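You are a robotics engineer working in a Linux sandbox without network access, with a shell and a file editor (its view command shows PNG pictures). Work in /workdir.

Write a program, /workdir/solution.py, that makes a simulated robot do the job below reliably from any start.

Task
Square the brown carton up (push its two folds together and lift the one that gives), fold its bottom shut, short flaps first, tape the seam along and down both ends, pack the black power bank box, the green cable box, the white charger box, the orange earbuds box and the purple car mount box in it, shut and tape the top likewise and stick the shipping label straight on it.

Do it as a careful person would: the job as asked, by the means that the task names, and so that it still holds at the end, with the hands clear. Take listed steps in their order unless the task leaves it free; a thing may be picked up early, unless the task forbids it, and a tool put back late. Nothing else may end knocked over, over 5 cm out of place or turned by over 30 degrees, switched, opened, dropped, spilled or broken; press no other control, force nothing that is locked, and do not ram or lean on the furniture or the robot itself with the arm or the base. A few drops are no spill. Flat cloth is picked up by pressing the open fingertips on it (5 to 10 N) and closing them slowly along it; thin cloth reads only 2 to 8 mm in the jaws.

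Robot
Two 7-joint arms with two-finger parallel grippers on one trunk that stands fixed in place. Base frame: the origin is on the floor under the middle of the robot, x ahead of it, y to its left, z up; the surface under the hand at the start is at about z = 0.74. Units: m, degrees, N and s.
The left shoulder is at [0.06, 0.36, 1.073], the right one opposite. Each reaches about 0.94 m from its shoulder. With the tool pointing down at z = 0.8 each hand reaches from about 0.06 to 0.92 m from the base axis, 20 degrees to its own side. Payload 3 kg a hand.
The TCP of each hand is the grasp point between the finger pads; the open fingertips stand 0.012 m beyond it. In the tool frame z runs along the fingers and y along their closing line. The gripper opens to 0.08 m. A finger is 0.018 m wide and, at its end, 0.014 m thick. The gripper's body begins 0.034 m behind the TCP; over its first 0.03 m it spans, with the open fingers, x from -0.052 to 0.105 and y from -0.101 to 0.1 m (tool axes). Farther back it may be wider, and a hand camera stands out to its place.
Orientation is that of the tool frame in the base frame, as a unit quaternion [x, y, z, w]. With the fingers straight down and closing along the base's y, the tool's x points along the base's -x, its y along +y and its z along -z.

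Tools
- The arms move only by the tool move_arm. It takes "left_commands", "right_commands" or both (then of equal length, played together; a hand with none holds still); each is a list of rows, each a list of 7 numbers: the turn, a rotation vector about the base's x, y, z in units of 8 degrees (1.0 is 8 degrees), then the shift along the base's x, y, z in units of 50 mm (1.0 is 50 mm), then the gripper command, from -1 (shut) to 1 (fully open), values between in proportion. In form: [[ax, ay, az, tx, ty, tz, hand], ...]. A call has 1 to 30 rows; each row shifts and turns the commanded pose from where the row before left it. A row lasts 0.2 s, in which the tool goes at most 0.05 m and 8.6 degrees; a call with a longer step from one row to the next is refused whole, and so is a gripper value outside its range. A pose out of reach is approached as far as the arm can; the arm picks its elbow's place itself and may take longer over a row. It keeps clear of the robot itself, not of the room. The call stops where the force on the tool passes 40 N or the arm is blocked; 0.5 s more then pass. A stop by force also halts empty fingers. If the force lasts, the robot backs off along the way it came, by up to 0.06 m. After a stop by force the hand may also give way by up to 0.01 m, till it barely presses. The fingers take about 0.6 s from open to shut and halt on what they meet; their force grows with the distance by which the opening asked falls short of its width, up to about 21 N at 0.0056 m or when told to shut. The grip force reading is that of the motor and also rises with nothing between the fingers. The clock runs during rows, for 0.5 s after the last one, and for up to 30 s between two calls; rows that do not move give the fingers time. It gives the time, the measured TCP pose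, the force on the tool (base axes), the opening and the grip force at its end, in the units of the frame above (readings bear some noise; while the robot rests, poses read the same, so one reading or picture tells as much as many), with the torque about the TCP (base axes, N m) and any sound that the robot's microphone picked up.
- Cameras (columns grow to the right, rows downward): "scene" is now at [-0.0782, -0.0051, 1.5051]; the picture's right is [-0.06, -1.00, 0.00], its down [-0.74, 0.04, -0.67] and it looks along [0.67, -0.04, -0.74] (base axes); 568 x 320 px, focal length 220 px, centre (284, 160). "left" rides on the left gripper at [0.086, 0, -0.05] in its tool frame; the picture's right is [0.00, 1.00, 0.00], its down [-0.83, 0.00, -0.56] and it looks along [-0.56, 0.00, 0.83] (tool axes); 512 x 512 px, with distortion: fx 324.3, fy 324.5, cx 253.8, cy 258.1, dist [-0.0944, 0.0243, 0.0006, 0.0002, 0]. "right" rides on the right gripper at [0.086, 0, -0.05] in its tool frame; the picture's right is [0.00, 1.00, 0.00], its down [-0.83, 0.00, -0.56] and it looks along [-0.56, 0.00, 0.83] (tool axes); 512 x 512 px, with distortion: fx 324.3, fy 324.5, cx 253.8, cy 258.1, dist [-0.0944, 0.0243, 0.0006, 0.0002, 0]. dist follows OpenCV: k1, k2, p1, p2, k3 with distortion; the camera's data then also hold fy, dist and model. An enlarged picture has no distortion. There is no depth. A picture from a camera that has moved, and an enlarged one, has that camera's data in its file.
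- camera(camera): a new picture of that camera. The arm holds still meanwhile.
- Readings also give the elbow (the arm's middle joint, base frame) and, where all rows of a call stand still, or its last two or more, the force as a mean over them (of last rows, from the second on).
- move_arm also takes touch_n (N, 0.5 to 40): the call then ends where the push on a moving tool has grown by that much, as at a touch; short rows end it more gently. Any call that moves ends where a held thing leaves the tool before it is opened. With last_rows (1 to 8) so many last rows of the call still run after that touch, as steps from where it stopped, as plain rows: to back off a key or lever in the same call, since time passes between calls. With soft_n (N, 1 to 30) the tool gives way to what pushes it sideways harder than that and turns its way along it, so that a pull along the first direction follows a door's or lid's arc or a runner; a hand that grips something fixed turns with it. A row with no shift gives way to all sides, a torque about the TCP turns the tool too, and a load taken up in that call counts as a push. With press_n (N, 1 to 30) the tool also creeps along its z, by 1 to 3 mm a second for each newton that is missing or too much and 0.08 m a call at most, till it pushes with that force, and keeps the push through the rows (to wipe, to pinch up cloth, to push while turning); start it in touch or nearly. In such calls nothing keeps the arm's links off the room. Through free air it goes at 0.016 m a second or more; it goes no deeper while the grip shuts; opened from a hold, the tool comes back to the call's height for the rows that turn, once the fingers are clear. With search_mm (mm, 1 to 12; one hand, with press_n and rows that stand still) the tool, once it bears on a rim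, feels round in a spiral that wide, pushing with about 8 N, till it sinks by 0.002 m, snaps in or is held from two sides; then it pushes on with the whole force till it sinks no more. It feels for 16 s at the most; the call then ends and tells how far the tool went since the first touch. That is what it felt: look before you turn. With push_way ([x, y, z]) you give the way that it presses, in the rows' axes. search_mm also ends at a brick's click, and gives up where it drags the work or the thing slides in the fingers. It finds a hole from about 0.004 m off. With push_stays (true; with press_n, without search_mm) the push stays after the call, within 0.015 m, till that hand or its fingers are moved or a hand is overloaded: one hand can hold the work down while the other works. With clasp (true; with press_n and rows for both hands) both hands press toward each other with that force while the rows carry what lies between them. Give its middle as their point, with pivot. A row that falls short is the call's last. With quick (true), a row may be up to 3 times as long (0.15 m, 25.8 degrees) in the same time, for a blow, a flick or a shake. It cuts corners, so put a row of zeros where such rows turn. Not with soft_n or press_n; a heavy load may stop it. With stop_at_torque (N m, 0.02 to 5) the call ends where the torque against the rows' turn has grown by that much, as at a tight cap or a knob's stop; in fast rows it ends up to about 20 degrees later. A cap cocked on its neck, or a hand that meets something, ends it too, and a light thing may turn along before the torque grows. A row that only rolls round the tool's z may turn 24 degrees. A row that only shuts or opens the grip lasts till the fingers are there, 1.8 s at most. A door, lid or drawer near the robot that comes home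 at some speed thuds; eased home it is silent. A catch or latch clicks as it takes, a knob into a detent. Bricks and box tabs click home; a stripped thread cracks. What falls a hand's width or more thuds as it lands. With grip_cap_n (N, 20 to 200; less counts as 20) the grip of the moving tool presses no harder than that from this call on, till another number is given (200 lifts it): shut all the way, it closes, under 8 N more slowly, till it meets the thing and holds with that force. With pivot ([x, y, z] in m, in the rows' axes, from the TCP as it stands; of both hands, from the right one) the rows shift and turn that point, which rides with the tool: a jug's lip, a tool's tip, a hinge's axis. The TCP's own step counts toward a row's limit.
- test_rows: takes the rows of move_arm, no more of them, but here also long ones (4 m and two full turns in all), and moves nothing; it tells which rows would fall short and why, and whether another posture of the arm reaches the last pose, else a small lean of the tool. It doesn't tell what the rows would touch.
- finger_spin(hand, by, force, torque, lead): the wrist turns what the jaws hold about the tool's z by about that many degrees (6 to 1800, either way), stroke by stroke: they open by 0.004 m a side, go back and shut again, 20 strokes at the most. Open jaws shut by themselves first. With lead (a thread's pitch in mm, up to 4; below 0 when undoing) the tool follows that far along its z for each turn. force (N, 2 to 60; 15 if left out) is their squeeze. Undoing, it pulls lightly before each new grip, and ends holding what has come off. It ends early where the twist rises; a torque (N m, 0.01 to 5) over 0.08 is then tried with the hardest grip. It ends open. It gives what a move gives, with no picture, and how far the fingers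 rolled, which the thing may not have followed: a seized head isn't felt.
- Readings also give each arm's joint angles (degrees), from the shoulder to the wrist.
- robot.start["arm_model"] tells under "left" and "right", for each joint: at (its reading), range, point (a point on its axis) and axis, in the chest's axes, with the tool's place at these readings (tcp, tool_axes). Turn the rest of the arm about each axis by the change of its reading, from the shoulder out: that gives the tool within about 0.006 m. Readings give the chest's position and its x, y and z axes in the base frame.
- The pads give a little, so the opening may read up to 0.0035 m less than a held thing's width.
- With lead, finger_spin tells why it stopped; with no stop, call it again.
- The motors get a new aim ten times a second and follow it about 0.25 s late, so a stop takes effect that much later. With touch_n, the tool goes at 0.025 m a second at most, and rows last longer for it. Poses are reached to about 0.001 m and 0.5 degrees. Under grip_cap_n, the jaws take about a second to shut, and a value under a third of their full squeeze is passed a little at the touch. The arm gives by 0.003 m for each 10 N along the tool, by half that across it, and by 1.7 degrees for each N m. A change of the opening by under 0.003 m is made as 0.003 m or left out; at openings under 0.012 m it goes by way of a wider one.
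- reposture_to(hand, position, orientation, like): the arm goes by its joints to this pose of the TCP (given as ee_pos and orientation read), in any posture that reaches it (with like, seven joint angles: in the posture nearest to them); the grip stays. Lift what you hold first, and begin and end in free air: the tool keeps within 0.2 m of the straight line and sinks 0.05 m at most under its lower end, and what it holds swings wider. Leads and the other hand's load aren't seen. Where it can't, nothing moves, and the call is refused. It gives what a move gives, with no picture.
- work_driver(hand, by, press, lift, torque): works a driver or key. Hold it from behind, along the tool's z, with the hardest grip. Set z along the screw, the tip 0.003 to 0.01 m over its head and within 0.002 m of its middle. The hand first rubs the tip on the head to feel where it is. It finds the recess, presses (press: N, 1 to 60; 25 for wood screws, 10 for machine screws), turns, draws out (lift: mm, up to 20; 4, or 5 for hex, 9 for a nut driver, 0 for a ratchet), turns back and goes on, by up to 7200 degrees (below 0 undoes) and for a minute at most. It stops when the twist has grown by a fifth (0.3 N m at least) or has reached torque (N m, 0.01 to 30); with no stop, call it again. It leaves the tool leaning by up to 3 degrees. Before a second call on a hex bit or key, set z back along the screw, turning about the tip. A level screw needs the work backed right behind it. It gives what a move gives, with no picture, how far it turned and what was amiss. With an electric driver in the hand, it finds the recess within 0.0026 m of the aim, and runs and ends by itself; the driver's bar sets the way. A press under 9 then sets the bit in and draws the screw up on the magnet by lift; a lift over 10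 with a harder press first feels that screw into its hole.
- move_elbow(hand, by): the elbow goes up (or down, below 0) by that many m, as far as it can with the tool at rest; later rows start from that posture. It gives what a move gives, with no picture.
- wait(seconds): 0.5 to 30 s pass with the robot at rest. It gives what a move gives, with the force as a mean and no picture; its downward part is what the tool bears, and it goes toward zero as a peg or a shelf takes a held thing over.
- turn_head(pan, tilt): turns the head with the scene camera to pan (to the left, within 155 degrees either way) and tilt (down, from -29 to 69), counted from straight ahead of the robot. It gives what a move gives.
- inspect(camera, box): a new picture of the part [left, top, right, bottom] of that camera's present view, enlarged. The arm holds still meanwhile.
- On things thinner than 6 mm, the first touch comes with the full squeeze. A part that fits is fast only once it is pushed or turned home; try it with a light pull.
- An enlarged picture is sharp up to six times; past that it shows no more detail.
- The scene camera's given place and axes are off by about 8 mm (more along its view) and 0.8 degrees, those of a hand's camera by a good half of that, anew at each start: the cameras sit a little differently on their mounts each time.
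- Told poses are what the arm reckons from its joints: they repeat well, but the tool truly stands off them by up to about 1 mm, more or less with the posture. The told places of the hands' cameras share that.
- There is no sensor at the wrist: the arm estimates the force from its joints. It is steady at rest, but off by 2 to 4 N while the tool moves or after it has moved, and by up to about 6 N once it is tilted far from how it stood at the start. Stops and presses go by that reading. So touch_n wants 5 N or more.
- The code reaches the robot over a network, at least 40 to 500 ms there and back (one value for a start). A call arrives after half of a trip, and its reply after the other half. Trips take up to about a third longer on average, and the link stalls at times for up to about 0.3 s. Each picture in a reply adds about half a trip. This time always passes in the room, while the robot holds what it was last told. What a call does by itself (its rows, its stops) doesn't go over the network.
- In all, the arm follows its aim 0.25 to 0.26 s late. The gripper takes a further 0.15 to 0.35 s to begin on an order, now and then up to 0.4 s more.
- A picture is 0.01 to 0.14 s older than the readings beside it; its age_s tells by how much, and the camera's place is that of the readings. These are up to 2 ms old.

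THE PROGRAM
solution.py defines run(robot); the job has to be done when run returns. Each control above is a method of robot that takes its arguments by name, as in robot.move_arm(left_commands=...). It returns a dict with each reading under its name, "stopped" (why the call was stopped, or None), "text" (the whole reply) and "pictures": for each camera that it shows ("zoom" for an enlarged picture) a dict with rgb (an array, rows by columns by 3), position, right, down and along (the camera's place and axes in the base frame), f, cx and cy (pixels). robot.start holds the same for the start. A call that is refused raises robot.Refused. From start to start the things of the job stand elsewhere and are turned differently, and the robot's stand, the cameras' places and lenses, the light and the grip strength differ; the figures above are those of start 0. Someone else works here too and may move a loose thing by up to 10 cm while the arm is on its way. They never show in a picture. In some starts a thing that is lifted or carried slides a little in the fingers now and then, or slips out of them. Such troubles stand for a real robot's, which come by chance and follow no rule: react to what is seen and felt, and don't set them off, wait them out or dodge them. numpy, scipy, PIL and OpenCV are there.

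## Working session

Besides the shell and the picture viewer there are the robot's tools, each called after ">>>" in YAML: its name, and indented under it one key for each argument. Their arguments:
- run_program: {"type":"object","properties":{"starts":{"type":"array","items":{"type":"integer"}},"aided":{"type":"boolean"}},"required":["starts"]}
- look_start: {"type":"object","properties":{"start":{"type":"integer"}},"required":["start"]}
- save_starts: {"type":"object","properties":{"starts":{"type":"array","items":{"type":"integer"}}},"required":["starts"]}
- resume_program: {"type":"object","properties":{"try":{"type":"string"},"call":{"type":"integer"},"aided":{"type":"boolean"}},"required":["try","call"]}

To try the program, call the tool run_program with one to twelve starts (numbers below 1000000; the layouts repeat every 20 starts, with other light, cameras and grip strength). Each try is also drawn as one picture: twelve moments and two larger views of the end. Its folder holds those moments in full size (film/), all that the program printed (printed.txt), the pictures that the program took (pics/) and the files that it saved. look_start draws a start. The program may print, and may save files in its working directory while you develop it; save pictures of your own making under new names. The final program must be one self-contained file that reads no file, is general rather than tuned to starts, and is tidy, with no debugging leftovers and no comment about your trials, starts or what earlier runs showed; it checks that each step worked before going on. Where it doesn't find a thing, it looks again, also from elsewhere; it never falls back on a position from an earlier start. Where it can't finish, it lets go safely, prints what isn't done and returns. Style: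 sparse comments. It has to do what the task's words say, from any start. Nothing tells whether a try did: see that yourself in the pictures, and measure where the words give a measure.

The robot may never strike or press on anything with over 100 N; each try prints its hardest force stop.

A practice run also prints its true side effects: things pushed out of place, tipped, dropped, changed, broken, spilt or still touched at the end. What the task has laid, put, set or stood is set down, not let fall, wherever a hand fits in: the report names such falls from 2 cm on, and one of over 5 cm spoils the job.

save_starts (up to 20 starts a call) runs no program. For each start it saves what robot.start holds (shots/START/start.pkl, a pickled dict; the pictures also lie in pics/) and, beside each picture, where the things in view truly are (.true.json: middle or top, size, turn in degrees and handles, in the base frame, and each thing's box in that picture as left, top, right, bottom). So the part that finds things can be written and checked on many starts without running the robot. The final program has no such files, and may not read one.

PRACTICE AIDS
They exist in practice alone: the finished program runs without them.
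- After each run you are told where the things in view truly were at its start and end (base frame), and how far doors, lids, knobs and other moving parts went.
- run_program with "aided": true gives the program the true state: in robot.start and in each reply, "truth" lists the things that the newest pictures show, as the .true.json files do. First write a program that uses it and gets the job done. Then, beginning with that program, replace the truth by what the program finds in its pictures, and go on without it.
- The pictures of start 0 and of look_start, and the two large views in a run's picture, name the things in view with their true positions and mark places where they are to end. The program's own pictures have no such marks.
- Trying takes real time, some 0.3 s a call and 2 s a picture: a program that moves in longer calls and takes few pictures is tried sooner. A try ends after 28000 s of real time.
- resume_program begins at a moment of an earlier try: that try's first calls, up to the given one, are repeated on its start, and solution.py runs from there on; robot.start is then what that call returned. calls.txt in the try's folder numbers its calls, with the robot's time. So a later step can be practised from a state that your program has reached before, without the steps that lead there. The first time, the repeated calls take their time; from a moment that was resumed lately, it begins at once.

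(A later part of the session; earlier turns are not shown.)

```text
truly, at the start (base frame, m): brown carton middle [0.601, 0.043, 0.742], turned -86.0 degrees; black power bank box middle [0.525, 0.261, 0.762], turned -97.0 degrees; brown carton inside top [0.556, 0.04, 0.818], turned -86.0 degrees; green cable box middle [0.62, 0.362, 0.76], turned -97.0 degrees; white charger box middle [0.642, 0.249, 0.765], turned -95.0 degrees; orange earbuds box middle [0.735, 0.351, 0.763], turned -95.0 degrees; purple car mount box middle [0.739, 0.24, 0.765], turned -93.0 degrees; shipping label middle [0.623, -0.502, 0.815], turned -92.0 degrees; picking mat middle [0.63, 0.306, 0.744], turned -95.0 degrees; brown carton back wall middle [0.611, -0.106, 0.751], turned to 178.0 degrees (shut 90.0, open 0.0); brown carton left bottom flap middle [0.514, 0.073, 0.748], turned to 0.0 degrees (shut 90.0, open 0.0); brown carton back top flap middle [0.699, -0.101, 0.751], turned to 0.0 degrees (shut 90.0, open 0.0); brown carton back bottom flap middle [0.522, -0.112, 0.751], turned to 0.0 degrees (shut 90.0, open 0.0); red tape gun middle [0.639, -0.301, 0.769], turned 8.0 degrees; brown carton left wall middle [0.599, 0.078, 0.748], turned to 2.0 degrees (shut 90.0, open 0.0); brown carton front bottom flap middle [0.512, 0.037, 0.742], turned to 0.0 degrees (shut 90.0, open 0.0)
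truly, at the end (base frame, m): brown carton middle [0.565, 0.066, 0.866], turned 170.0 degrees; black power bank box middle [0.525, 0.261, 0.762], turned -97.0 degrees; brown carton inside top [0.551, -0.01, 0.911], turned 170.0 degrees; green cable box middle [0.62, 0.362, 0.76], turned -97.0 degrees; white charger box middle [0.642, 0.249, 0.765], turned -95.0 degrees; orange earbuds box middle [0.735, 0.351, 0.763], turned -95.0 degrees; purple car mount box middle [0.739, 0.24, 0.765], turned -93.0 degrees; shipping label middle [0.623, -0.502, 0.815], turned -92.0 degrees; brown carton back wall middle [0.532, -0.084, 0.866], turned to 92.2 degrees (shut 90.0, open 0.0); brown carton back bottom flap middle [0.539, -0.047, 0.917], turned to 90.0 degrees (shut 90.0, open 0.0); brown carton front bottom flap middle [0.558, 0.028, 0.917], turned to 90.0 degrees (shut 90.0, open 0.0); brown carton right bottom flap middle [0.476, 0.003, 0.913], turned to 89.7 degrees (shut 90.0, open 0.0); label feeder middle [0.649, -0.503, 0.777], turned -92.0 degrees; picking mat middle [0.63, 0.306, 0.744], turned -95.0 degrees
truly, parts that move: brown carton back wall turns from 90 (shut) to 0 (open) degrees: 178 at the start, 45 to 178 on the way, 92.2 at the end; brown carton left bottom flap turns from 90 (shut) to 0 (open) degrees: 0 at the start, 0 to 111 on the way, 89.7 at the end; brown carton back top flap turns from 90 (shut) to 0 (open) degrees: 0 at the start, -2.5 to 1 on the way, 0.6 at the end; brown carton back bottom flap turns from 90 (shut) to 0 (open) degrees: 0 at the start, 0 to 90.3 on the way, 90 at the end; brown carton left wall turns from 90 (shut) to 0 (open) degrees: 2 at the start, 2 to 135 on the way, 87.8 at the end; brown carton front bottom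 flap turns from 90 (shut) to 0 (open) degrees: 0 at the start, 0 to 90.3 on the way, 90 at the end; brown carton right bottom flap turns from 90 (shut) to 0 (open) degrees: -0 at the start, -0 to 121.4 on the way, 89.7 at the end; brown carton right wall turns from 90 (shut) to 0 (open) degrees: 2 at the start, 2 to 135 on the way, 87.8 at the end
Trying again: drill
Trying again: drill
Trying again: row 9 (row 9: the arm is stretched; short by 0.008 m and 1.0 degrees)
The tape gun is not back in its place.
Stopped: the tape gun lies in the way. Not done: turning it upright, packing the black power bank box, packing the green cable box, packing the white charger box, packing the orange earbuds box, packing the purple car mount box, folding its top shut, taping its top.

start 168: the program ran to its end; ended at 736 s after 422 calls; force stops 0; side effects: none; picture: runs/096_start168/film.png
truly, at the start (base frame, m): brown carton middle [0.516, 0.012, 0.742], turned -88.0 degrees; black power bank box middle [0.475, 0.264, 0.762], turned -99.0 degrees; brown carton inside top [0.471, 0.011, 0.818], turned -88.0 degrees; green cable box middle [0.573, 0.362, 0.76], turned -99.0 degrees; white charger box middle [0.592, 0.248, 0.765], turned -97.0 degrees; orange earbuds box middle [0.687, 0.347, 0.763], turned -97.0 degrees; purple car mount box middle [0.688, 0.236, 0.765], turned -95.0 degrees; shipping label middle [0.574, -0.495, 0.815], turned -90.0 degrees; red tape gun middle [0.593, -0.332, 0.769], turned 11.0 degrees; brown carton back top flap middle [0.61, -0.134, 0.751], turned to 0.0 degrees (shut 90.0, open 0.0); brown carton back wall middle [0.521, -0.138, 0.751], turned to 178.0 degrees (shut 90.0, open 0.0); picking mat middle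 [0.581, 0.305, 0.744], turned -97.0 degrees; leaflet middle [0.89, -0.035, 0.873], turned -90.0 degrees; brown carton front top flap middle [0.605, 0.015, 0.742], turned to 0.0 degrees (shut 90.0, open 0.0); brown carton back bottom flap middle [0.433, -0.141, 0.751], turned to 0.0 degrees (shut 90.0, open 0.0); brown carton left top flap middle [0.599, 0.05, 0.748], turned to 0.0 degrees (shut 90.0, open 0.0)
truly, at the end (base frame, m): brown carton middle [0.514, 0.068, 0.866], turned 171.0 degrees; black power bank box middle [0.475, 0.264, 0.762], turned -99.0 degrees; brown carton inside top [0.502, -0.008, 0.911], turned 171.0 degrees; green cable box middle [0.573, 0.362, 0.76], turned -99.0 degrees; white charger box middle [0.592, 0.248, 0.765], turned -97.0 degrees; orange earbuds box middle [0.687, 0.347, 0.763], turned -97.0 degrees; purple car mount box middle [0.688, 0.236, 0.765], turned -95.0 degrees; shipping label middle [0.574, -0.495, 0.815], turned -90.0 degrees; brown carton back wall middle [0.483, -0.083, 0.866], turned to 92.6 degrees (shut 90.0, open 0.0); brown carton back bottom flap middle [0.489, -0.045, 0.917], turned to 90.0 degrees (shut 90.0, open 0.0); label feeder middle [0.6, -0.495, 0.777], turned -90.0 degrees; brown carton front bottom flap middle [0.508, 0.03, 0.917], turned to 89.9 degrees (shut 90.0, open 0.0); picking mat middle [0.581, 0.305, 0.744], turned -97.0 degrees; brown carton right bottom flap middle [0.426, 0.003, 0.913], turned to 89.7 degrees (shut 90.0, open 0.0); brown carton left bottom flap middle [0.572, -0.018, 0.913], turned to 89.7 degrees (shut 90.0, open 0.0)
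truly, parts that move: brown carton back top flap turns from 90 (shut) to 0 (open) degrees: 0 at the start, -2.5 to 1.2 on the way, 0.8 at the end; brown carton back wall turns from 90 (shut) to 0 (open) degrees: 178 at the start, 45 to 178 on the way, 92.6 at the end; brown carton front top flap turns from 90 (shut) to 0 (open) degrees: 0 at the start, 0 to 1 on the way, 1 at the end; brown carton back bottom flap turns from 90 (shut) to 0 (open) degrees: 0 at the start, 0 to 90.3 on the way, 90 at the end; brown carton left top flap turns from 90 (shut) to 0 (open) degrees: 0 at the start, 0 to 0 on the way, 0 at the end; brown carton right top flap turns from 90 (shut) to 0 (open) degrees: -0 at the start, -0 to -0 on the way, 0 at the end; brown carton right wall turns from 90 (shut) to 0 (open) degrees: 2 at the start, 2 to 135 on the way, 87.4 at the end; brown carton right bottom flap turns from 90 (shut) to 0 (open) degrees: -0 at the start, -0 to 126.7 on the way, 89.7 at the end
Trying again: drill
Trying again: the hand does not get round the tape gun
The tape gun is not back in its place.
Trying again: the hand does not get round the tape gun
Trying again: the hand does not get round the tape gun
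The tape gun is not back in its place.
Stopped: the tape gun lies in the way. Not done: turning it upright, packing the black power bank box, packing the green cable box, packing the white charger box, packing the orange earbuds box, packing the purple car mount box, folding its top shut, taping its top.

start 169: the program ran to its end; ended at 864 s after 459 calls; force stops 0; side effects: none; picture: runs/096_start169/film.png
truly, at the start (base frame, m): brown carton middle [0.553, 0.175, 0.742], turned -111.0 degrees; black power bank box middle [0.484, 0.393, 0.762], turned -89.0 degrees; brown carton inside top [0.511, 0.191, 0.818], turned -111.0 degrees; green cable box middle [0.564, 0.507, 0.76], turned -89.0 degrees; white charger box middle [0.602, 0.399, 0.765], turned -87.0 degrees; orange earbuds box middle [0.679, 0.513, 0.763], turned -87.0 degrees; purple car mount box middle [0.699, 0.404, 0.765], turned -85.0 degrees; shipping label middle [0.557, -0.355, 0.815], turned -83.0 degrees; brown carton back top flap middle [0.583, 0.003, 0.751], turned to 0.0 degrees (shut 90.0, open 0.0); brown carton back wall middle [0.5, 0.035, 0.751], turned to 178.0 degrees (shut 90.0, open 0.0); red tape gun middle [0.568, -0.194, 0.769], turned 5.0 degrees; brown carton front top flap middle [0.636, 0.143, 0.742], turned to 0.0 degrees (shut 90.0, open 0.0); brown carton back bottom flap middle [0.417, 0.066, 0.751], turned to 0.0 degrees (shut 90.0, open 0.0); picking mat middle [0.582, 0.453, 0.744], turned -87.0 degrees; brown carton left top flap middle [0.645, 0.177, 0.748], turned to 0.0 degrees (shut 90.0, open 0.0); brown carton left wall middle [0.565, 0.208, 0.748], turned to 2.0 degrees (shut 90.0, open 0.0)
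truly, at the end (base frame, m): brown carton middle [0.518, 0.141, 0.866], turned 171.0 degrees; black power bank box middle [0.484, 0.393, 0.762], turned -89.0 degrees; brown carton inside top [0.505, 0.065, 0.911], turned 171.0 degrees; green cable box middle [0.564, 0.507, 0.76], turned -89.0 degrees; white charger box middle [0.602, 0.399, 0.765], turned -87.0 degrees; orange earbuds box middle [0.679, 0.513, 0.763], turned -87.0 degrees; purple car mount box middle [0.699, 0.404, 0.765], turned -85.0 degrees; shipping label middle [0.557, -0.355, 0.815], turned -83.0 degrees; brown carton front bottom flap middle [0.511, 0.103, 0.917], turned to 90.0 degrees (shut 90.0, open 0.0); brown carton right bottom flap middle [0.429, 0.076, 0.913], turned to 89.7 degrees (shut 90.0, open 0.0); label feeder middle [0.583, -0.352, 0.777], turned -83.0 degrees; brown carton right wall middle [0.392, 0.084, 0.866], turned to 87.7 degrees (shut 90.0, open 0.0); brown carton back bottom flap middle [0.493, 0.028, 0.917], turned to 89.8 degrees (shut 90.0, open 0.0); picking mat middle [0.582, 0.453, 0.744], turned -87.0 degrees; brown carton front top flap middle [0.518, 0.14, 0.778], turned to 0.5 degrees (shut 90.0, open 0.0)
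truly, parts that move: brown carton back top flap turns from 90 (shut) to 0 (open) degrees: 0 at the start, -2.2 to 1.7 on the way, 0.7 at the end; brown carton back wall turns from 90 (shut) to 0 (open) degrees: 178 at the start, 45 to 178 on the way, 92.3 at the end; brown carton front top flap turns from 90 (shut) to 0 (open) degrees: 0 at the start, 0 to 1.4 on the way, 0.5 at the end; brown carton back bottom flap turns from 90 (shut) to 0 (open) degrees: 0 at the start, 0 to 90.3 on the way, 89.8 at the end; brown carton left top flap turns from 90 (shut) to 0 (open) degrees: 0 at the start, 0 to 0 on the way, 0 at the end; brown carton left wall turns from 90 (shut) to 0 (open) degrees: 2 at the start, 2 to 135 on the way, 87.7 at the end; brown carton left bottom flap turns from 90 (shut) to 0 (open) degrees: 0 at the start, 0 to 112.1 on the way, 89.7 at the end; brown carton front bottom flap turns from 90 (shut) to 0 (open) degrees: 0 at the start, 0 to 90.2 on the way, 90 at the end
Trying again: drill
Trying again: the hand does not get round the tape gun
The tape gun is not back in its place.
Trying again: the hand does not get round the tape gun
Trying again: the hand does not get round the tape gun
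The tape gun is not back in its place.
Stopped: the tape gun lies in the way. Not done: turning it upright, packing the black power bank box, packing the green cable box, packing the white charger box, packing the orange earbuds box, packing the purple car mount box, folding its top shut, taping its top.

start 170: the program ran to its end; ended at 468 s after 258 calls; force stops 0; side effects: none; picture: runs/096_start170/film.png
truly, at the start (base frame, m): brown carton middle [0.501, 0.016, 0.742], turned -105.0 degrees; black power bank box middle [0.427, 0.241, 0.762], turned -87.0 degrees; brown carton inside top [0.458, 0.027, 0.818], turned -105.0 degrees; green cable box middle [0.502, 0.358, 0.76], turned -87.0 degrees; white charger box middle [0.545, 0.251, 0.765], turned -85.0 degrees; orange earbuds box middle [0.617, 0.367, 0.763], turned -85.0 degrees; purple car mount box middle [0.641, 0.259, 0.765], turned -83.0 degrees; shipping label middle [0.519, -0.503, 0.815], turned -92.0 degrees; brown carton back top flap middle [0.55, -0.152, 0.751], turned to 0.0 degrees (shut 90.0, open 0.0); brown carton back wall middle [0.464, -0.129, 0.751], turned to 178.0 degrees (shut 90.0, open 0.0); brown carton front top flap middle [0.587, -0.007, 0.742], turned to 0.0 degrees (shut 90.0, open 0.0); picking mat middle [0.522, 0.304, 0.744], turned -85.0 degrees; brown carton left top flap middle [0.592, 0.028, 0.748], turned to 0.0 degrees (shut 90.0, open 0.0); brown carton back bottom flap middle [0.378, -0.107, 0.751], turned to 0.0 degrees (shut 90.0, open 0.0); red tape gun middle [0.531, -0.335, 0.769], turned 7.0 degrees; brown carton left wall middle [0.51, 0.05, 0.748], turned to 2.0 degrees (shut 90.0, open 0.0)
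truly, at the end (base frame, m): brown carton middle [0.465, 0.048, 0.866], turned 169.0 degrees; black power bank box middle [0.427, 0.241, 0.762], turned -87.0 degrees; brown carton inside top [0.451, -0.027, 0.911], turned 169.0 degrees; green cable box middle [0.502, 0.358, 0.76], turned -87.0 degrees; white charger box middle [0.545, 0.251, 0.765], turned -85.0 degrees; orange earbuds box middle [0.617, 0.367, 0.763], turned -85.0 degrees; purple car mount box middle [0.641, 0.259, 0.765], turned -83.0 degrees; shipping label middle [0.519, -0.503, 0.815], turned -92.0 degrees; brown carton back bottom flap middle [0.44, -0.065, 0.917], turned to 90.0 degrees (shut 90.0, open 0.0); brown carton back wall middle [0.433, -0.102, 0.866], turned to 91.7 degrees (shut 90.0, open 0.0); red tape gun middle [0.538, -0.343, 0.769], turned 4.0 degrees; label feeder middle [0.545, -0.504, 0.777], turned -92.0 degrees; picking mat middle [0.522, 0.304, 0.744], turned -85.0 degrees; brown carton left bottom flap middle [0.522, -0.039, 0.913], turned to 89.7 degrees (shut 90.0, open 0.0); brown carton right bottom flap middle [0.376, -0.014, 0.913], turned to 89.7 degrees (shut 90.0, open 0.0); brown carton front bottom flap middle [0.458, 0.011, 0.917], turned to 90.0 degrees (shut 90.0, open 0.0)
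truly, parts that move: brown carton back top flap turns from 90 (shut) to 0 (open) degrees: 0 at the start, -3.2 to 11.1 on the way, 1 at the end; brown carton back wall turns from 90 (shut) to 0 (open) degrees: 178 at the start, 45 to 178 on the way, 91.7 at the end; brown carton front top flap turns from 90 (shut) to 0 (open) degrees: 0 at the start, 0 to 1.7 on the way, 1.5 at the end; brown carton left top flap turns from 90 (shut) to 0 (open) degrees: 0 at the start, 0 to 0 on the way, 0 at the end; brown carton back bottom flap turns from 90 (shut) to 0 (open) degrees: 0 at the start, 0 to 90.3 on the way, 90 at the end; brown carton left wall turns from 90 (shut) to 0 (open) degrees: 2 at the start, 2 to 135 on the way, 88.3 at the end; brown carton right top flap turns from 90 (shut) to 0 (open) degrees: -0 at the start, -0 to -0 on the way, 0 at the end; brown carton right wall turns from 90 (shut) to 0 (open) degrees: 2 at the start, 2 to 135 on the way, 88.3 at the end
Trying again: drill
Stopped: row 11 (row 11: joint 4 at its end (1 is at the shoulder); short by 0.014 m and 3.0 degrees). Not done: drill, turning it upright, packing the black power bank box, packing the green cable box, packing the white charger box, packing the orange earbuds box, packing the purple car mount box, folding its top shut, taping its top.

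start 171: the program ran to its end; ended at 693 s after 416 calls; force stops 0; side effects: none; picture: runs/096_start171/film.png
truly, at the start (base frame, m): brown carton middle [0.605, 0.09, 0.742], turned -90.0 degrees; black power bank box middle [0.535, 0.3, 0.762], turned -92.0 degrees; brown carton inside top [0.56, 0.09, 0.818], turned -90.0 degrees; green cable box middle [0.62, 0.41, 0.76], turned -92.0 degrees; white charger box middle [0.653, 0.3, 0.765], turned -90.0 degrees; orange earbuds box middle [0.735, 0.41, 0.763], turned -90.0 degrees; purple car mount box middle [0.75, 0.3, 0.765], turned -88.0 degrees; shipping label middle [0.624, -0.445, 0.815], turned -90.0 degrees; red tape gun middle [0.63, -0.285, 0.769], turned 10.0 degrees; brown carton back wall middle [0.605, -0.06, 0.751], turned to 178.0 degrees (shut 90.0, open 0.0); brown carton back top flap middle [0.694, -0.06, 0.751], turned to 0.0 degrees (shut 90.0, open 0.0); brown carton back bottom flap middle [0.516, -0.06, 0.751], turned to 0.0 degrees (shut 90.0, open 0.0); brown carton left bottom flap middle [0.52, 0.125, 0.748], turned to 0.0 degrees (shut 90.0, open 0.0); picking mat middle [0.635, 0.355, 0.744], turned -90.0 degrees; brown carton left wall middle [0.605, 0.125, 0.748], turned to 2.0 degrees (shut 90.0, open 0.0); brown carton front bottom flap middle [0.516, 0.09, 0.742], turned to 0.0 degrees (shut 90.0, open 0.0)
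truly, at the end (base frame, m): brown carton middle [0.566, 0.075, 0.866], turned 170.0 degrees; black power bank box middle [0.535, 0.3, 0.762], turned -92.0 degrees; brown carton inside top [0.553, 0.0, 0.911], turned 170.0 degrees; green cable box middle [0.62, 0.41, 0.76], turned -92.0 degrees; white charger box middle [0.653, 0.3, 0.765], turned -90.0 degrees; orange earbuds box middle [0.735, 0.41, 0.763], turned -90.0 degrees; purple car mount box middle [0.75, 0.3, 0.765], turned -88.0 degrees; shipping label middle [0.624, -0.445, 0.815], turned -90.0 degrees; red tape gun middle [0.491, -0.311, 0.781], turned 7.0 degrees; brown carton back wall middle [0.536, -0.075, 0.866], turned to 91.9 degrees (shut 90.0, open 0.0); brown carton back bottom flap middle [0.542, -0.038, 0.917], turned to 89.8 degrees (shut 90.0, open 0.0); brown carton front bottom flap middle [0.56, 0.038, 0.917], turned to 90.0 degrees (shut 90.0, open 0.0); label feeder middle [0.65, -0.445, 0.777], turned -90.0 degrees; brown carton right bottom flap middle [0.478, 0.011, 0.913], turned to 89.7 degrees (shut 90.0, open 0.0); picking mat middle [0.635, 0.355, 0.744], turned -90.0 degrees; brown carton right wall middle [0.441, 0.018, 0.866], turned to 88.1 degrees (shut 90.0, open 0.0)
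truly, parts that move: brown carton back wall turns from 90 (shut) to 0 (open) degrees: 178 at the start, 45 to 178 on the way, 91.9 at the end; brown carton back top flap turns from 90 (shut) to 0 (open) degrees: 0 at the start, -2.9 to 0.5 on the way, 0.3 at the end; brown carton back bottom flap turns from 90 (shut) to 0 (open) degrees: 0 at the start, 0 to 90.3 on the way, 89.8 at the end; brown carton left bottom flap turns from 90 (shut) to 0 (open) degrees: 0 at the start, 0 to 113.1 on the way, 89.7 at the end; brown carton left wall turns from 90 (shut) to 0 (open) degrees: 2 at the start, 2 to 135 on the way, 88.1 at the end; brown carton front bottom flap turns from 90 (shut) to 0 (open) degrees: 0 at the start, 0 to 90.3 on the way, 90 at the end; brown carton left top flap turns from 90 (shut) to 0 (open) degrees: 0 at the start, 0 to 0 on the way, 0 at the end; brown carton right wall turns from 90 (shut) to 0 (open) degrees: 2 at the start, 2 to 135 on the way, 88.1 at the end
Trying again: drill
Trying again: row 22 (row 22: joint 6, 7 at its end (1 is at the shoulder); short by 0.001 m and 6.0 degrees)
The tape gun is not back in its place.
Trying again: the hand does not get round the tape gun
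Trying again: the hand does not get round the tape gun
The tape gun is not back in its place.
Stopped: the tape gun lies in the way. Not done: turning it upright, packing the black power bank box, packing the green cable box, packing the white charger box, packing the orange earbuds box, packing the purple car mount box, folding its top shut, taping its top.

start 172: the program ran to its end; ended at 943 s after 453 calls; force stops 0; side effects: none; picture: runs/096_start172/film.png
truly, at the start (base frame, m): brown carton middle [0.467, 0.088, 0.742], turned -93.0 degrees; black power bank box middle [0.444, 0.297, 0.762], turned -92.0 degrees; brown carton inside top [0.423, 0.09, 0.818], turned -93.0 degrees; green cable box middle [0.528, 0.408, 0.76], turned -92.0 degrees; white charger box middle [0.562, 0.298, 0.765], turned -90.0 degrees; orange earbuds box middle [0.643, 0.409, 0.763], turned -90.0 degrees; purple car mount box middle [0.659, 0.299, 0.765], turned -88.0 degrees; shipping label middle [0.57, -0.451, 0.815], turned -86.0 degrees; brown carton back top flap middle [0.549, -0.065, 0.751], turned to 0.0 degrees (shut 90.0, open 0.0); brown carton back wall middle [0.461, -0.061, 0.751], turned to 178.0 degrees (shut 90.0, open 0.0); red tape gun middle [0.523, -0.262, 0.769], turned 8.0 degrees; brown carton back bottom flap middle [0.372, -0.057, 0.751], turned to 0.0 degrees (shut 90.0, open 0.0); brown carton front top flap middle [0.556, 0.084, 0.742], turned to 0.0 degrees (shut 90.0, open 0.0); brown carton left top flap middle [0.554, 0.12, 0.748], turned to 0.0 degrees (shut 90.0, open 0.0); picking mat middle [0.544, 0.353, 0.744], turned -90.0 degrees; brown carton left wall middle [0.469, 0.123, 0.748], turned to 2.0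 degrees (shut 90.0, open 0.0)
truly, at the end (base frame, m): brown carton middle [0.465, 0.077, 0.866], turned 171.0 degrees; black power bank box middle [0.444, 0.297, 0.762], turned -92.0 degrees; brown carton inside top [0.452, 0.001, 0.911], turned 171.0 degrees; green cable box middle [0.528, 0.408, 0.76], turned -92.0 degrees; white charger box middle [0.562, 0.298, 0.765], turned -90.0 degrees; orange earbuds box middle [0.643, 0.409, 0.763], turned -90.0 degrees; purple car mount box middle [0.659, 0.299, 0.765], turned -88.0 degrees; shipping label middle [0.57, -0.451, 0.815], turned -86.0 degrees; label feeder middle [0.596, -0.449, 0.777], turned -86.0 degrees; brown carton front bottom flap middle [0.458, 0.039, 0.917], turned to 90.0 degrees (shut 90.0, open 0.0); brown carton back wall middle [0.434, -0.074, 0.866], turned to 92.2 degrees (shut 90.0, open 0.0); brown carton back bottom flap middle [0.44, -0.036, 0.917], turned to 89.9 degrees (shut 90.0, open 0.0); picking mat middle [0.544, 0.353, 0.744], turned -90.0 degrees; brown carton right bottom flap middle [0.376, 0.012, 0.913], turned to 89.7 degrees (shut 90.0, open 0.0); brown carton left bottom flap middle [0.522, -0.009, 0.913], turned to 89.7 degrees (shut 90.0, open 0.0)
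truly, parts that move: brown carton back top flap turns from 90 (shut) to 0 (open) degrees: 0 at the start, -2.3 to 1.7 on the way, 0.5 at the end; brown carton back wall turns from 90 (shut) to 0 (open) degrees: 178 at the start, 45 to 178 on the way, 92.2 at the end; brown carton back bottom flap turns from 90 (shut) to 0 (open) degrees: 0 at the start, 0 to 90.3 on the way, 89.9 at the end; brown carton front top flap turns from 90 (shut) to 0 (open) degrees: 0 at the start, 0 to 1.8 on the way, 1.7 at the end; brown carton left top flap turns from 90 (shut) to 0 (open) degrees: 0 at the start, 0 to 0 on the way, 0 at the end; brown carton left wall turns from 90 (shut) to 0 (open) degrees: 2 at the start, 2 to 135 on the way, 87.8 at the end; brown carton right top flap turns from 90 (shut) to 0 (open) degrees: -0 at the start, -0 to 0.4 on the way, 0.2 at the end; brown carton right wall turns from 90 (shut) to 0 (open) degrees: 2 at the start, 2 to 135 on the way, 87.8 at the end
Trying again: the fingers slid off the folds
Trying again: drill
Trying again: the hand does not get round the tape gun
The tape gun is not back in its place.
Trying again: the hand does not get round the tape gun
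Trying again: the hand does not get round the tape gun
The tape gun is not back in its place.
Stopped: the tape gun lies in the way. Not done: turning it upright, packing the black power bank box, packing the green cable box, packing the white charger box, packing the orange earbuds box, packing the purple car mount box, folding its top shut, taping its top.

start 173: the program ran to its end; ended at 951 s after 504 calls; force stops 0; side effects: none; picture: runs/096_start173/film.png
truly, at the start (base frame, m): brown carton middle [0.488, 0.032, 0.742], turned -84.0 degrees; black power bank box middle [0.385, 0.25, 0.762], turned -92.0 degrees; brown carton inside top [0.443, 0.027, 0.818], turned -84.0 degrees; green cable box middle [0.47, 0.36, 0.76], turned -92.0 degrees; white charger box middle [0.503, 0.25, 0.765], turned -90.0 degrees; orange earbuds box middle [0.585, 0.36, 0.763], turned -90.0 degrees; purple car mount box middle [0.6, 0.25, 0.765], turned -88.0 degrees; shipping label middle [0.484, -0.496, 0.815], turned -92.0 degrees; leaflet middle [0.79, -0.035, 0.873], turned -90.0 degrees; brown carton back top flap middle [0.592, -0.107, 0.751], turned to 0.0 degrees (shut 90.0, open 0.0); brown carton back wall middle [0.504, -0.117, 0.751], turned to 178.0 degrees (shut 90.0, open 0.0); picking mat middle [0.485, 0.305, 0.744], turned -90.0 degrees; brown carton front top flap middle [0.576, 0.042, 0.742], turned to 0.0 degrees (shut 90.0, open 0.0); red tape gun middle [0.485, -0.319, 0.769], turned 8.0 degrees; brown carton left top flap middle [0.568, 0.076, 0.748], turned to 0.0 degrees (shut 90.0, open 0.0); brown carton back bottom flap middle [0.416, -0.126, 0.751], turned to 0.0 degrees (shut 90.0, open 0.0)
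truly, at the end (base frame, m): brown carton middle [0.419, 0.058, 0.866], turned 170.0 degrees; black power bank box middle [0.385, 0.25, 0.762], turned -92.0 degrees; brown carton inside top [0.406, -0.018, 0.911], turned 170.0 degrees; green cable box middle [0.47, 0.36, 0.76], turned -92.0 degrees; white charger box middle [0.503, 0.25, 0.765], turned -90.0 degrees; orange earbuds box middle [0.585, 0.36, 0.763], turned -90.0 degrees; purple car mount box middle [0.6, 0.25, 0.765], turned -88.0 degrees; shipping label middle [0.484, -0.496, 0.815], turned -92.0 degrees; label feeder middle [0.51, -0.497, 0.777], turned -92.0 degrees; brown carton back bottom flap middle [0.396, -0.055, 0.917], turned to 90.0 degrees (shut 90.0, open 0.0); brown carton back wall middle [0.39, -0.093, 0.866], turned to 91.5 degrees (shut 90.0, open 0.0); red tape gun middle [0.654, -0.404, 0.789], turned 151.0 degrees; picking mat middle [0.485, 0.305, 0.744], turned -90.0 degrees; brown carton left bottom flap middle [0.477, -0.029, 0.913], turned to 89.7 degrees (shut 90.0, open 0.0); brown carton front bottom flap middle [0.413, 0.02, 0.917], turned to 90.0 degrees (shut 90.0, open 0.0); brown carton right bottom flap middle [0.332, -0.006, 0.913], turned to 89.7 degrees (shut 90.0, open 0.0)
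truly, parts that move: brown carton back top flap turns from 90 (shut) to 0 (open) degrees: 0 at the start, -3.6 to 1.2 on the way, 0.1 at the end; brown carton back wall turns from 90 (shut) to 0 (open) degrees: 178 at the start, 45 to 178 on the way, 91.5 at the end; brown carton front top flap turns from 90 (shut) to 0 (open) degrees: 0 at the start, 0 to 2 on the way, 1.7 at the end; brown carton left top flap turns from 90 (shut) to 0 (open) degrees: 0 at the start, 0 to 0 on the way, 0 at the end; brown carton back bottom flap turns from 90 (shut) to 0 (open) degrees: 0 at the start, 0 to 90.3 on the way, 90 at the end; brown carton right top flap turns from 90 (shut) to 0 (open) degrees: -0 at the start, -0 to -0 on the way, 0 at the end; brown carton right wall turns from 90 (shut) to 0 (open) degrees: 2 at the start, 2 to 135 on the way, 88.5 at the end; brown carton right bottom flap turns from 90 (shut) to 0 (open) degrees: -0 at the start, -0 to 125.3 on the way, 89.7 at the end
Trying again: drill
Trying again: the hand does not get round the tape gun
The tape gun is not back in its place.
Trying again: the hand does not get round the tape gun
Trying again: the hand does not get round the tape gun
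The tape gun is not back in its place.
Stopped: the tape gun lies in the way. Not done: turning it upright, packing the black power bank box, packing the green cable box, packing the white charger box, packing the orange earbuds box, packing the purple car mount box, folding its top shut, taping its top.

start 174: the program ran to its end; ended at 1329 s after 714 calls; force stops 0; side effects: goods cable was dropped, not set down; green cable box was let fall 21 cm into its place; picture: runs/096_start174/film.png
truly, at the start (base frame, m): brown carton middle [0.538, 0.191, 0.742], turned -106.0 degrees; black power bank box middle [0.478, 0.398, 0.762], turned -94.0 degrees; brown carton inside top [0.495, 0.203, 0.818], turned -106.0 degrees; green cable box middle [0.566, 0.505, 0.76], turned -94.0 degrees; white charger box middle [0.596, 0.394, 0.765], turned -92.0 degrees; orange earbuds box middle [0.681, 0.502, 0.763], turned -92.0 degrees; purple car mount box middle [0.693, 0.392, 0.765], turned -90.0 degrees; shipping label middle [0.562, -0.358, 0.815], turned -82.0 degrees; brown carton back top flap middle [0.583, 0.023, 0.751], turned to 0.0 degrees (shut 90.0, open 0.0); red tape gun middle [0.57, -0.191, 0.769], turned 6.0 degrees; leaflet middle [0.89, 0.115, 0.873], turned -90.0 degrees; picking mat middle [0.58, 0.45, 0.744], turned -92.0 degrees; brown carton back wall middle [0.498, 0.047, 0.751], turned to 178.0 degrees (shut 90.0, open 0.0); brown carton front top flap middle [0.624, 0.167, 0.742], turned to 0.0 degrees (shut 90.0, open 0.0); brown carton left bottom flap middle [0.466, 0.248, 0.748], turned to 0.0 degrees (shut 90.0, open 0.0); brown carton left top flap middle [0.629, 0.202, 0.748], turned to 0.0 degrees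 (shut 90.0, open 0.0)
truly, at the end (base frame, m): brown carton middle [0.619, 0.147, 0.792], turned 0.0 degrees; white charger box middle [0.596, 0.395, 0.765], turned -91.0 degrees; shipping label middle [0.562, -0.358, 0.815], turned -82.0 degrees; label feeder middle [0.587, -0.355, 0.777], turned -82.0 degrees; picking mat middle [0.58, 0.45, 0.744], turned -92.0 degrees; brown carton front top flap middle [0.618, 0.108, 0.843], turned to 90.1 degrees (shut 90.0, open 0.0); brown carton left top flap middle [0.546, 0.071, 0.839], turned to 89.8 degrees (shut 90.0, open 0.0); red tape gun middle [0.58, -0.197, 0.769], turned 10.0 degrees
truly, parts that move: brown carton back top flap turns from 90 (shut) to 0 (open) degrees: 0 at the start, -67.7 to 90.3 on the way, 89.9 at the end; brown carton back wall turns from 90 (shut) to 0 (open) degrees: 178 at the start, 45 to 178 on the way, 91.2 at the end; brown carton front top flap turns from 90 (shut) to 0 (open) degrees: 0 at the start, -68.5 to 90.3 on the way, 90.1 at the end; brown carton left bottom flap turns from 90 (shut) to 0 (open) degrees: 0 at the start, 0 to 111.1 on the way, 89.7 at the end; brown carton left top flap turns from 90 (shut) to 0 (open) degrees: 0 at the start, -1.4 to 118.2 on the way, 89.8 at the end; brown carton left wall turns from 90 (shut) to 0 (open) degrees: 2 at the start, 2 to 135 on the way, 88.8 at the end; brown carton front bottom flap turns from 90 (shut) to 0 (open) degrees: 0 at the start, 0 to 90.3 on the way, 89.9 at the end; brown carton back bottom flap turns from 90 (shut) to 0 (open) degrees: 0 at the start, 0 to 90.3 on the way, 89.9 at the end
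Trying again: drill
Trying again: drill
Packing was cut short: drill
Packing was cut short: drill
Packing was cut short: something is in the way of the white charger box
Packing was cut short: something is in the way of the white charger box
Packing was cut short: something is in the way of the white charger box
Packing was cut short: something is in the way of the white charger box
Packing was cut short: something is in the way of the white charger box
Packing was cut short: something is in the way of the white charger box
Packing was cut short: drill
The carton is packed, taped and labelled.

start 175: the program ran to its end; ended at 1385 s after 619 calls; force stops 0; side effects: goods earbuds was dropped, not set down; goods charger was dropped, not set down; white charger box was let fall 21 cm into its place; orange earbuds box was let fall 21 cm into its place; picture: runs/096_start175/film.png
truly, at the start (base frame, m): brown carton middle [0.595, 0.192, 0.742], turned -89.0 degrees; black power bank box middle [0.535, 0.4, 0.762], turned -92.0 degrees; brown carton inside top [0.55, 0.191, 0.818], turned -89.0 degrees; green cable box middle [0.62, 0.51, 0.76], turned -92.0 degrees; white charger box middle [0.653, 0.4, 0.765], turned -90.0 degrees; orange earbuds box middle [0.735, 0.51, 0.763], turned -90.0 degrees; purple car mount box middle [0.75, 0.4, 0.765], turned -88.0 degrees; shipping label middle [0.624, -0.345, 0.815], turned -90.0 degrees; brown carton back wall middle [0.597, 0.042, 0.751], turned to 178.0 degrees (shut 90.0, open 0.0); brown carton back top flap middle [0.686, 0.043, 0.751], turned to 0.0 degrees (shut 90.0, open 0.0); red tape gun middle [0.633, -0.176, 0.769], turned 8.0 degrees; brown carton back bottom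 flap middle [0.509, 0.04, 0.751], turned to 0.0 degrees (shut 90.0, open 0.0); brown carton front top flap middle [0.684, 0.193, 0.742], turned to 0.0 degrees (shut 90.0, open 0.0); brown carton left bottom flap middle [0.509, 0.226, 0.748], turned to 0.0 degrees (shut 90.0, open 0.0); brown carton left wall middle [0.594, 0.227, 0.748], turned to 2.0 degrees (shut 90.0, open 0.0); brown carton front bottom flap middle [0.506, 0.19, 0.742], turned to 0.0 degrees (shut 90.0, open 0.0)
truly, at the end (base frame, m): brown carton middle [0.619, 0.145, 0.792], turned 0.0 degrees; shipping label middle [0.624, -0.345, 0.815], turned -90.0 degrees; label feeder middle [0.65, -0.345, 0.777], turned -90.0 degrees; brown carton front top flap middle [0.619, 0.107, 0.843], turned to 90.1 degrees (shut 90.0, open 0.0); brown carton left top flap middle [0.547, 0.069, 0.839], turned to 89.7 degrees (shut 90.0, open 0.0); picking mat middle [0.635, 0.455, 0.744], turned -90.0 degrees
truly, parts that move: brown carton back wall turns from 90 (shut) to 0 (open) degrees: 178 at the start, 45 to 178 on the way, 91.3 at the end; brown carton back top flap turns from 90 (shut) to 0 (open) degrees: 0 at the start, -67.7 to 90.3 on the way, 89.8 at the end; brown carton back bottom flap turns from 90 (shut) to 0 (open) degrees: 0 at the start, 0 to 90.3 on the way, 89.9 at the end; brown carton front top flap turns from 90 (shut) to 0 (open) degrees: 0 at the start, -68.4 to 90.3 on the way, 90.1 at the end; brown carton left bottom flap turns from 90 (shut) to 0 (open) degrees: 0 at the start, 0 to 111 on the way, 89.7 at the end; brown carton left wall turns from 90 (shut) to 0 (open) degrees: 2 at the start, 2 to 135 on the way, 88.7 at the end; brown carton front bottom flap turns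 from 90 (shut) to 0 (open) degrees: 0 at the start, 0 to 90.3 on the way, 89.9 at the end; brown carton left top flap turns from 90 (shut) to 0 (open) degrees: 0 at the start, 0 to 115.9 on the way, 89.7 at the end
Trying again: drill
Packing was cut short: drill
Packing was cut short: drill
Packing was cut short: stopped in row 2 (left hand): the held thing left the tool; the commanded pose is now the measured one
Packing was cut short: drill
The carton is packed, taped and labelled.
```

```bash
cd /workdir; for s in 164 165 166 167 168 169; do echo "=== $s"; grep -E "DRILL slip right|   gun |drill end|!! (take_gun|right_gun|stow_gun|start_over)|===== right_gun" runs/096_start$s/log.txt | cut -c1-150 | awk '{k=substr($0,1,26); if(k!=p) print; p=k}' | head -22; done
```

```text
=== 164
   gun [0.681, -0.235, 0.769] 10 roll 0 0.75 ([0.68, -0.235, 0.769], [[0.591, -0.268, 0.769]], 0)
   gun [0.687, -0.233, 0.769] 11 roll 0 0.77 ([0.686, -0.233, 0.769], [[0.598, -0.268, 0.769]], 0)
   gun [0.687, -0.232, 0.769] 11 roll 0 0.73 ([0.686, -0.233, 0.769], [[0.598, -0.268, 0.769]], 0)
   !! DRILL slip right [ 0.654 -0.236  0.899] 0.0
   !! take_gun Stuck('drill') 
   gun [0.684, -0.23, 0.769] -27 roll 0 0.83 ([0.683, -0.23, 0.769], [[0.592, -0.203, 0.769]], 0)
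   gun [0.683, -0.23, 0.769] -27 roll 0 0.81 ([0.683, -0.23, 0.769], [[0.592, -0.203, 0.769]], 0)
   gun [0.672, -0.25, 0.769] -11 roll 0 0.8 ([0.671, -0.25, 0.769], [[0.576, -0.25, 0.769]], 0)
   gun [0.671, -0.25, 0.769] -11 roll 0 0.77 ([0.671, -0.25, 0.769], [[0.576, -0.25, 0.769]], 0)
   gun [0.693, -0.248, 0.769] 6 roll 0 0.8 ([0.693, -0.249, 0.769], [[0.601, -0.275, 0.769]], 0)
   !! drill end take tape [0.693,-0.248] 6 s0.80 err [0,1] -0.4 t0 [0.018 4.633]
   gun [0.693, -0.248, 0.769] 6 roll 0 0.75 ([0.693, -0.249, 0.769], [[0.601, -0.275, 0.769]], 0)
   !! DRILL slip right [ 0.656 -0.239  0.913] 0.0
   !! take_gun Stuck('drill') 
   gun [0.667, -0.233, 0.769] -27 roll 0 0.81 ([0.667, -0.232, 0.769], [[0.576, -0.205, 0.769]], 0)
   gun [0.667, -0.232, 0.769] -27 roll 0 0.82 ([0.667, -0.232, 0.769], [[0.576, -0.205, 0.769]], 0)
   gun [0.686, -0.245, 0.769] 4 roll 0 0.8 ([0.685, -0.245, 0.769], [[0.593, -0.269, 0.769]], 0)
   !! drill end take tape [0.686,-0.245] 4 s0.80 err [1,0] -0.3 t0 [0.011 6.496]
   gun [0.686, -0.245, 0.769] 4 roll 0 0.78 ([0.685, -0.245, 0.769], [[0.593, -0.269, 0.769]], 0)
   gun [0.686, -0.236, 0.769] 10 roll 0 0.77 ([0.685, -0.237, 0.769], [[0.596, -0.27, 0.769]], 0)
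=== 165
   gun [0.522, -0.319, 0.769] 5 roll 0 0.75 ([0.523, -0.318, 0.769], [[0.431, -0.345, 0.769]], 0)
   gun [0.52, -0.323, 0.769] 6 roll 0 0.77 ([0.521, -0.322, 0.769], [[0.429, -0.348, 0.769]], 0)
   gun [0.519, -0.323, 0.769] 5 roll 0 0.74 ([0.521, -0.322, 0.769], [[0.429, -0.348, 0.769]], 0)
   !! DRILL slip right [ 0.522 -0.322  0.898] 0.0
   !! take_gun Stuck('drill') 
   gun [0.527, -0.319, 0.769] -32 roll 0 0.81 ([0.528, -0.319, 0.769], [[0.439, -0.284, 0.769]], 0)
   gun [0.52, -0.322, 0.769] 6 roll 0 0.76 ([0.521, -0.321, 0.769], [[0.43, -0.347, 0.769]], 0)
   !! drill end take tape [0.52,-0.322] 6 s0.76 err [-1,-1] -0.3 t0 [0.003 0.155]
   gun [0.52, -0.322, 0.769] 6 roll 0 0.77 ([0.521, -0.321, 0.769], [[0.43, -0.347, 0.769]], 0)
   !! DRILL slip right [ 0.377 -0.197  1.043] 0.0256
   gun [0.551, -0.318, 0.769] 5 roll 0 0.76 ([0.552, -0.317, 0.769], [[0.46, -0.343, 0.769]], 0)
   gun [0.55, -0.317, 0.769] 6 roll 0 0.75 ([0.552, -0.317, 0.769], [[0.46, -0.343, 0.769]], 0)
   gun [0.52, -0.318, 0.769] 3 roll 0 0.76 ([0.521, -0.317, 0.769], [[0.429, -0.34, 0.769]], 0)
   !! drill end back tape [0.52,-0.318] 3 s0.76 err [-1,-1] 0.2 t0 [1.000e-03 2.605e+00]
   gun [0.52, -0.318, 0.769] 3 roll 0 0.75 ([0.521, -0.317, 0.769], [[0.429, -0.34, 0.769]], 0)
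   gun [0.521, -0.323, 0.769] 6 roll 0 0.77 ([0.522, -0.322, 0.769], [[0.431, -0.349, 0.769]], 0)
=== 166
   gun [0.695, -0.22, 0.769] 10 roll 0 0.76 ([0.695, -0.22, 0.769], [[0.606, -0.254, 0.769]], 0)
   gun [0.698, -0.216, 0.769] 8 roll 0 0.79 ([0.699, -0.217, 0.769], [[0.608, -0.246, 0.769]], 0)
   !! take_gun Stuck('stopped in row 6 (right hand): the held thing left the tool; the commanded pose is now the measured one') 
   gun [0.696, -0.221, 0.769] 5 roll 0 0.78 ([0.696, -0.221, 0.769], [[0.605, -0.248, 0.769]], 0)
   !! DRILL slip right [ 0.653 -0.209  0.937] 0.0
   !! take_gun Stuck('drill') 
   gun [0.621, -0.212, 0.787] -44 roll 90 0.7 ([0.621, -0.212, 0.787], [[0.555, -0.149, 0.759]], 86)
   gun [0.618, -0.214, 0.785] -45 roll 90 0.7 None
   gun [0.619, -0.215, 0.786] -45 roll 90 0.65 ([0.618, -0.215, 0.786], [[0.554, -0.151, 0.758]], 90)
   !! take_gun Stuck('the hand does not get round the tape gun') 
   gun [0.619, -0.215, 0.785] -45 roll 90 0.73 ([0.618, -0.215, 0.786], [[0.554, -0.15, 0.758]], 90)
   gun [0.619, -0.214, 0.785] -45 roll 90 0.71 ([0.619, -0.214, 0.786], [[0.555, -0.15, 0.758]], 90)
   gun [0.62, -0.214, 0.786] -45 roll 90 0.72 ([0.619, -0.214, 0.786], [[0.556, -0.15, 0.758]], 90)
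   !! drill end take tape [0.62,-0.214] -46 s0.66 err [-1,0] 0.3 t90 [7.70000e-02 1.00166e+02]
   gun [0.621, -0.214, 0.785] -46 roll 90 0.69 ([0.621, -0.214, 0.786], [[0.557, -0.149, 0.758]], 90)
   !! take_gun Stuck('the hand does not get round the tape gun') 
   gun [0.622, -0.214, 0.786] -46 roll 90 0.65 ([0.621, -0.214, 0.786], [[0.558, -0.148, 0.758]], 90)
   !! take_gun Stuck('the hand does not get round the tape gun') 
   gun [0.621, -0.213, 0.786] -46 roll 90 0.65 ([0.621, -0.214, 0.786], [[0.558, -0.148, 0.758]], 90)
   !! take_gun Stuck('the hand does not get round the tape gun') 
   gun [0.622, -0.213, 0.785] -46 roll 90 0.72 ([0.622, -0.213, 0.786], [[0.558, -0.148, 0.758]], 90)
   gun [0.621, -0.211, 0.786] -44 roll 90 0.63 ([0.622, -0.213, 0.786], [[0.558, -0.148, 0.758]], 90)
=== 167
   gun [0.64, -0.303, 0.769] 8 roll 0 0.74 ([0.639, -0.301, 0.769], [[0.549, -0.331, 0.769]], 0)
   gun [0.651, -0.309, 0.769] 9 roll 0 0.78 ([0.65, -0.307, 0.769], [[0.56, -0.339, 0.769]], 0)
   !! DRILL slip right [ 0.64  -0.296  0.928] 0.0
   !! take_gun Stuck('drill') 
   gun [0.671, -0.275, 0.769] -61 roll 0 0.77 ([0.669, -0.272, 0.769], [[0.609, -0.199, 0.769]], 0)
   gun [0.669, -0.273, 0.769] -61 roll 0 0.78 ([0.669, -0.272, 0.769], [[0.609, -0.199, 0.769]], 0)
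   gun [0.651, -0.307, 0.769] 15 roll 0 0.77 ([0.65, -0.305, 0.769], [[0.564, -0.346, 0.769]], 0)
   !! drill end take tape [0.651,-0.307] 15 s0.77 err [1,-2] 0.1 t0 [0.011 6.917]
   gun [0.651, -0.307, 0.769] 15 roll 0 0.72 ([0.65, -0.305, 0.769], [[0.564, -0.346, 0.769]], 0)
   !! DRILL slip right [ 0.808 -0.196  0.977] 0.0
   !! take_gun Stuck('drill') 
   gun [0.711, -0.167, 0.789] 165 roll -90 0.69 None
   !! take_gun Stuck('row 9 (row 9: the arm is stretched; short by 0.008 m and 1.0 degrees)') 
   gun [0.709, -0.166, 0.795] 165 roll -90 0.75 ([0.709, -0.166, 0.795], [[0.801, -0.191, 0.791]], 90)
   gun [0.701, -0.165, 0.8] 165 roll -90 0.69 ([0.709, -0.166, 0.795], [[0.801, -0.191, 0.791]], 90)
   gun [0.708, -0.167, 0.794] 164 roll -90 0.74 ([0.708, -0.167, 0.795], [[0.8, -0.193, 0.79]], 90)
   gun [0.7, -0.165, 0.799] 165 roll -90 0.66 ([0.708, -0.167, 0.795], [[0.8, -0.193, 0.79]], 90)
   gun [0.708, -0.168, 0.794] 164 roll -90 0.73 ([0.709, -0.168, 0.795], [[0.8, -0.194, 0.789]], 90)
   gun [0.701, -0.166, 0.799] 164 roll -90 0.67 ([0.709, -0.168, 0.795], [[0.8, -0.194, 0.789]], 90)
   gun [0.708, -0.168, 0.794] 164 roll -90 0.74 ([0.708, -0.169, 0.794], [[0.799, -0.195, 0.788]], 90)
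   gun [0.701, -0.167, 0.795] 164 roll -90 0.69 ([0.708, -0.169, 0.794], [[0.799, -0.195, 0.788]], 90)
   !! drill end take tape [0.701,-0.167] 164 s0.69 err [-7,2] 0.3 t90 [1.51000e-01 1.55013e+02]
=== 168
   gun [0.592, -0.333, 0.769] 11 roll 0 0.71 ([0.593, -0.332, 0.769], [[0.504, -0.366, 0.769]], 0)
   gun [0.592, -0.338, 0.769] 9 roll 0 0.77 ([0.592, -0.337, 0.769], [[0.503, -0.369, 0.769]], 0)
   !! DRILL slip right [ 0.753 -0.205  0.978] 0.0
   !! take_gun Stuck('drill') 
   gun [0.672, -0.187, 0.802] 156 roll -90 0.64 None
   gun [0.662, -0.183, 0.805] 158 roll -90 0.65 ([0.672, -0.186, 0.798], [[0.759, -0.223, 0.802]], 90)
   !! take_gun Stuck('the hand does not get round the tape gun') 
   gun [0.662, -0.183, 0.804] 157 roll -90 0.63 ([0.672, -0.187, 0.798], [[0.759, -0.223, 0.802]], 90)
   !! take_gun Stuck('the hand does not get round the tape gun') 
   gun [0.672, -0.186, 0.796] 157 roll -90 0.7 ([0.672, -0.187, 0.798], [[0.759, -0.224, 0.802]], 90)
   gun [0.664, -0.184, 0.804] 157 roll -90 0.64 ([0.672, -0.187, 0.798], [[0.759, -0.224, 0.802]], 90)
   gun [0.672, -0.186, 0.795] 157 roll -90 0.7 ([0.672, -0.187, 0.798], [[0.759, -0.225, 0.802]], 90)
   gun [0.67, -0.186, 0.802] 157 roll -90 0.65 ([0.672, -0.187, 0.798], [[0.759, -0.225, 0.802]], 90)
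   gun [0.672, -0.187, 0.796] 156 roll -90 0.69 ([0.672, -0.188, 0.798], [[0.759, -0.226, 0.801]], 90)
   gun [0.664, -0.185, 0.803] 156 roll -90 0.64 ([0.672, -0.188, 0.798], [[0.759, -0.226, 0.801]], 90)
   gun [0.672, -0.187, 0.796] 156 roll -90 0.7 ([0.672, -0.188, 0.798], [[0.759, -0.226, 0.801]], 90)
   gun [0.676, -0.189, 0.797] 156 roll -90 0.64 ([0.672, -0.188, 0.798], [[0.759, -0.226, 0.801]], 90)
   !! drill end take tape [0.676,-0.189] 156 s0.64 err [4,-2] 0.2 t90 [  0.17  148.702]
   gun [0.672, -0.188, 0.801] 156 roll -90 0.61 ([0.672, -0.187, 0.798], [[0.759, -0.226, 0.801]], 90)
   !! take_gun Stuck('the hand does not get round the tape gun') 
   gun [0.67, -0.187, 0.802] 156 roll -90 0.65 ([0.672, -0.188, 0.798], [[0.759, -0.227, 0.8]], 90)
   !! take_gun Stuck('the hand does not get round the tape gun') 
=== 169
   gun [0.567, -0.194, 0.769] 5 roll 0 0.79 ([0.568, -0.194, 0.769], [[0.476, -0.22, 0.769]], 0)
   gun [0.572, -0.2, 0.769] 0 roll 0 0.81 ([0.572, -0.2, 0.769], [[0.479, -0.217, 0.769]], 0)
   !! DRILL slip right [ 0.717 -0.139  0.976] 0.0
   !! take_gun Stuck('drill') 
   gun [0.614, -0.062, 0.788] 175 roll -90 0.74 None
   gun [0.616, -0.062, 0.792] 175 roll -90 0.69 ([0.616, -0.063, 0.789], [[0.709, -0.072, 0.772]], 90)
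   !! take_gun Stuck('the hand does not get round the tape gun') 
   gun [0.612, -0.062, 0.791] 175 roll -90 0.68 ([0.616, -0.063, 0.789], [[0.709, -0.071, 0.772]], 90)
   !! take_gun Stuck('the hand does not get round the tape gun') 
   gun [0.613, -0.063, 0.79] 175 roll -90 0.75 ([0.616, -0.063, 0.789], [[0.709, -0.073, 0.772]], 90)
   gun [0.611, -0.063, 0.791] 174 roll -90 0.67 ([0.616, -0.063, 0.789], [[0.709, -0.073, 0.772]], 90)
   gun [0.613, -0.064, 0.79] 173 roll -90 0.76 ([0.616, -0.064, 0.789], [[0.709, -0.075, 0.772]], 90)
   gun [0.612, -0.064, 0.791] 173 roll -90 0.68 ([0.616, -0.065, 0.789], [[0.708, -0.076, 0.772]], 90)
   gun [0.613, -0.064, 0.79] 173 roll -90 0.76 ([0.615, -0.065, 0.789], [[0.708, -0.077, 0.772]], 90)
   !! drill end take tape [0.613,-0.064] 172 s0.69 err [-2,1] 0.4 t90 [1.39000e-01 1.56233e+02]
   gun [0.614, -0.065, 0.79] 172 roll -90 0.7 ([0.615, -0.065, 0.789], [[0.708, -0.078, 0.772]], 90)
   gun [0.612, -0.064, 0.791] 172 roll -90 0.69 ([0.615, -0.065, 0.789], [[0.708, -0.078, 0.772]], 90)
   gun [0.615, -0.065, 0.79] 172 roll -90 0.71 ([0.615, -0.065, 0.789], [[0.708, -0.078, 0.772]], 90)
   gun [0.613, -0.065, 0.79] 172 roll -90 0.68 ([0.615, -0.065, 0.789], [[0.708, -0.078, 0.772]], 90)
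   gun [0.612, -0.065, 0.791] 172 roll -90 0.7 ([0.615, -0.065, 0.789], [[0.708, -0.078, 0.772]], 90)
   !! take_gun Stuck('the hand does not get round the tape gun') 
   gun [0.611, -0.065, 0.791] 172 roll -90 0.71 ([0.615, -0.065, 0.789], [[0.708, -0.078, 0.772]], 90)
```

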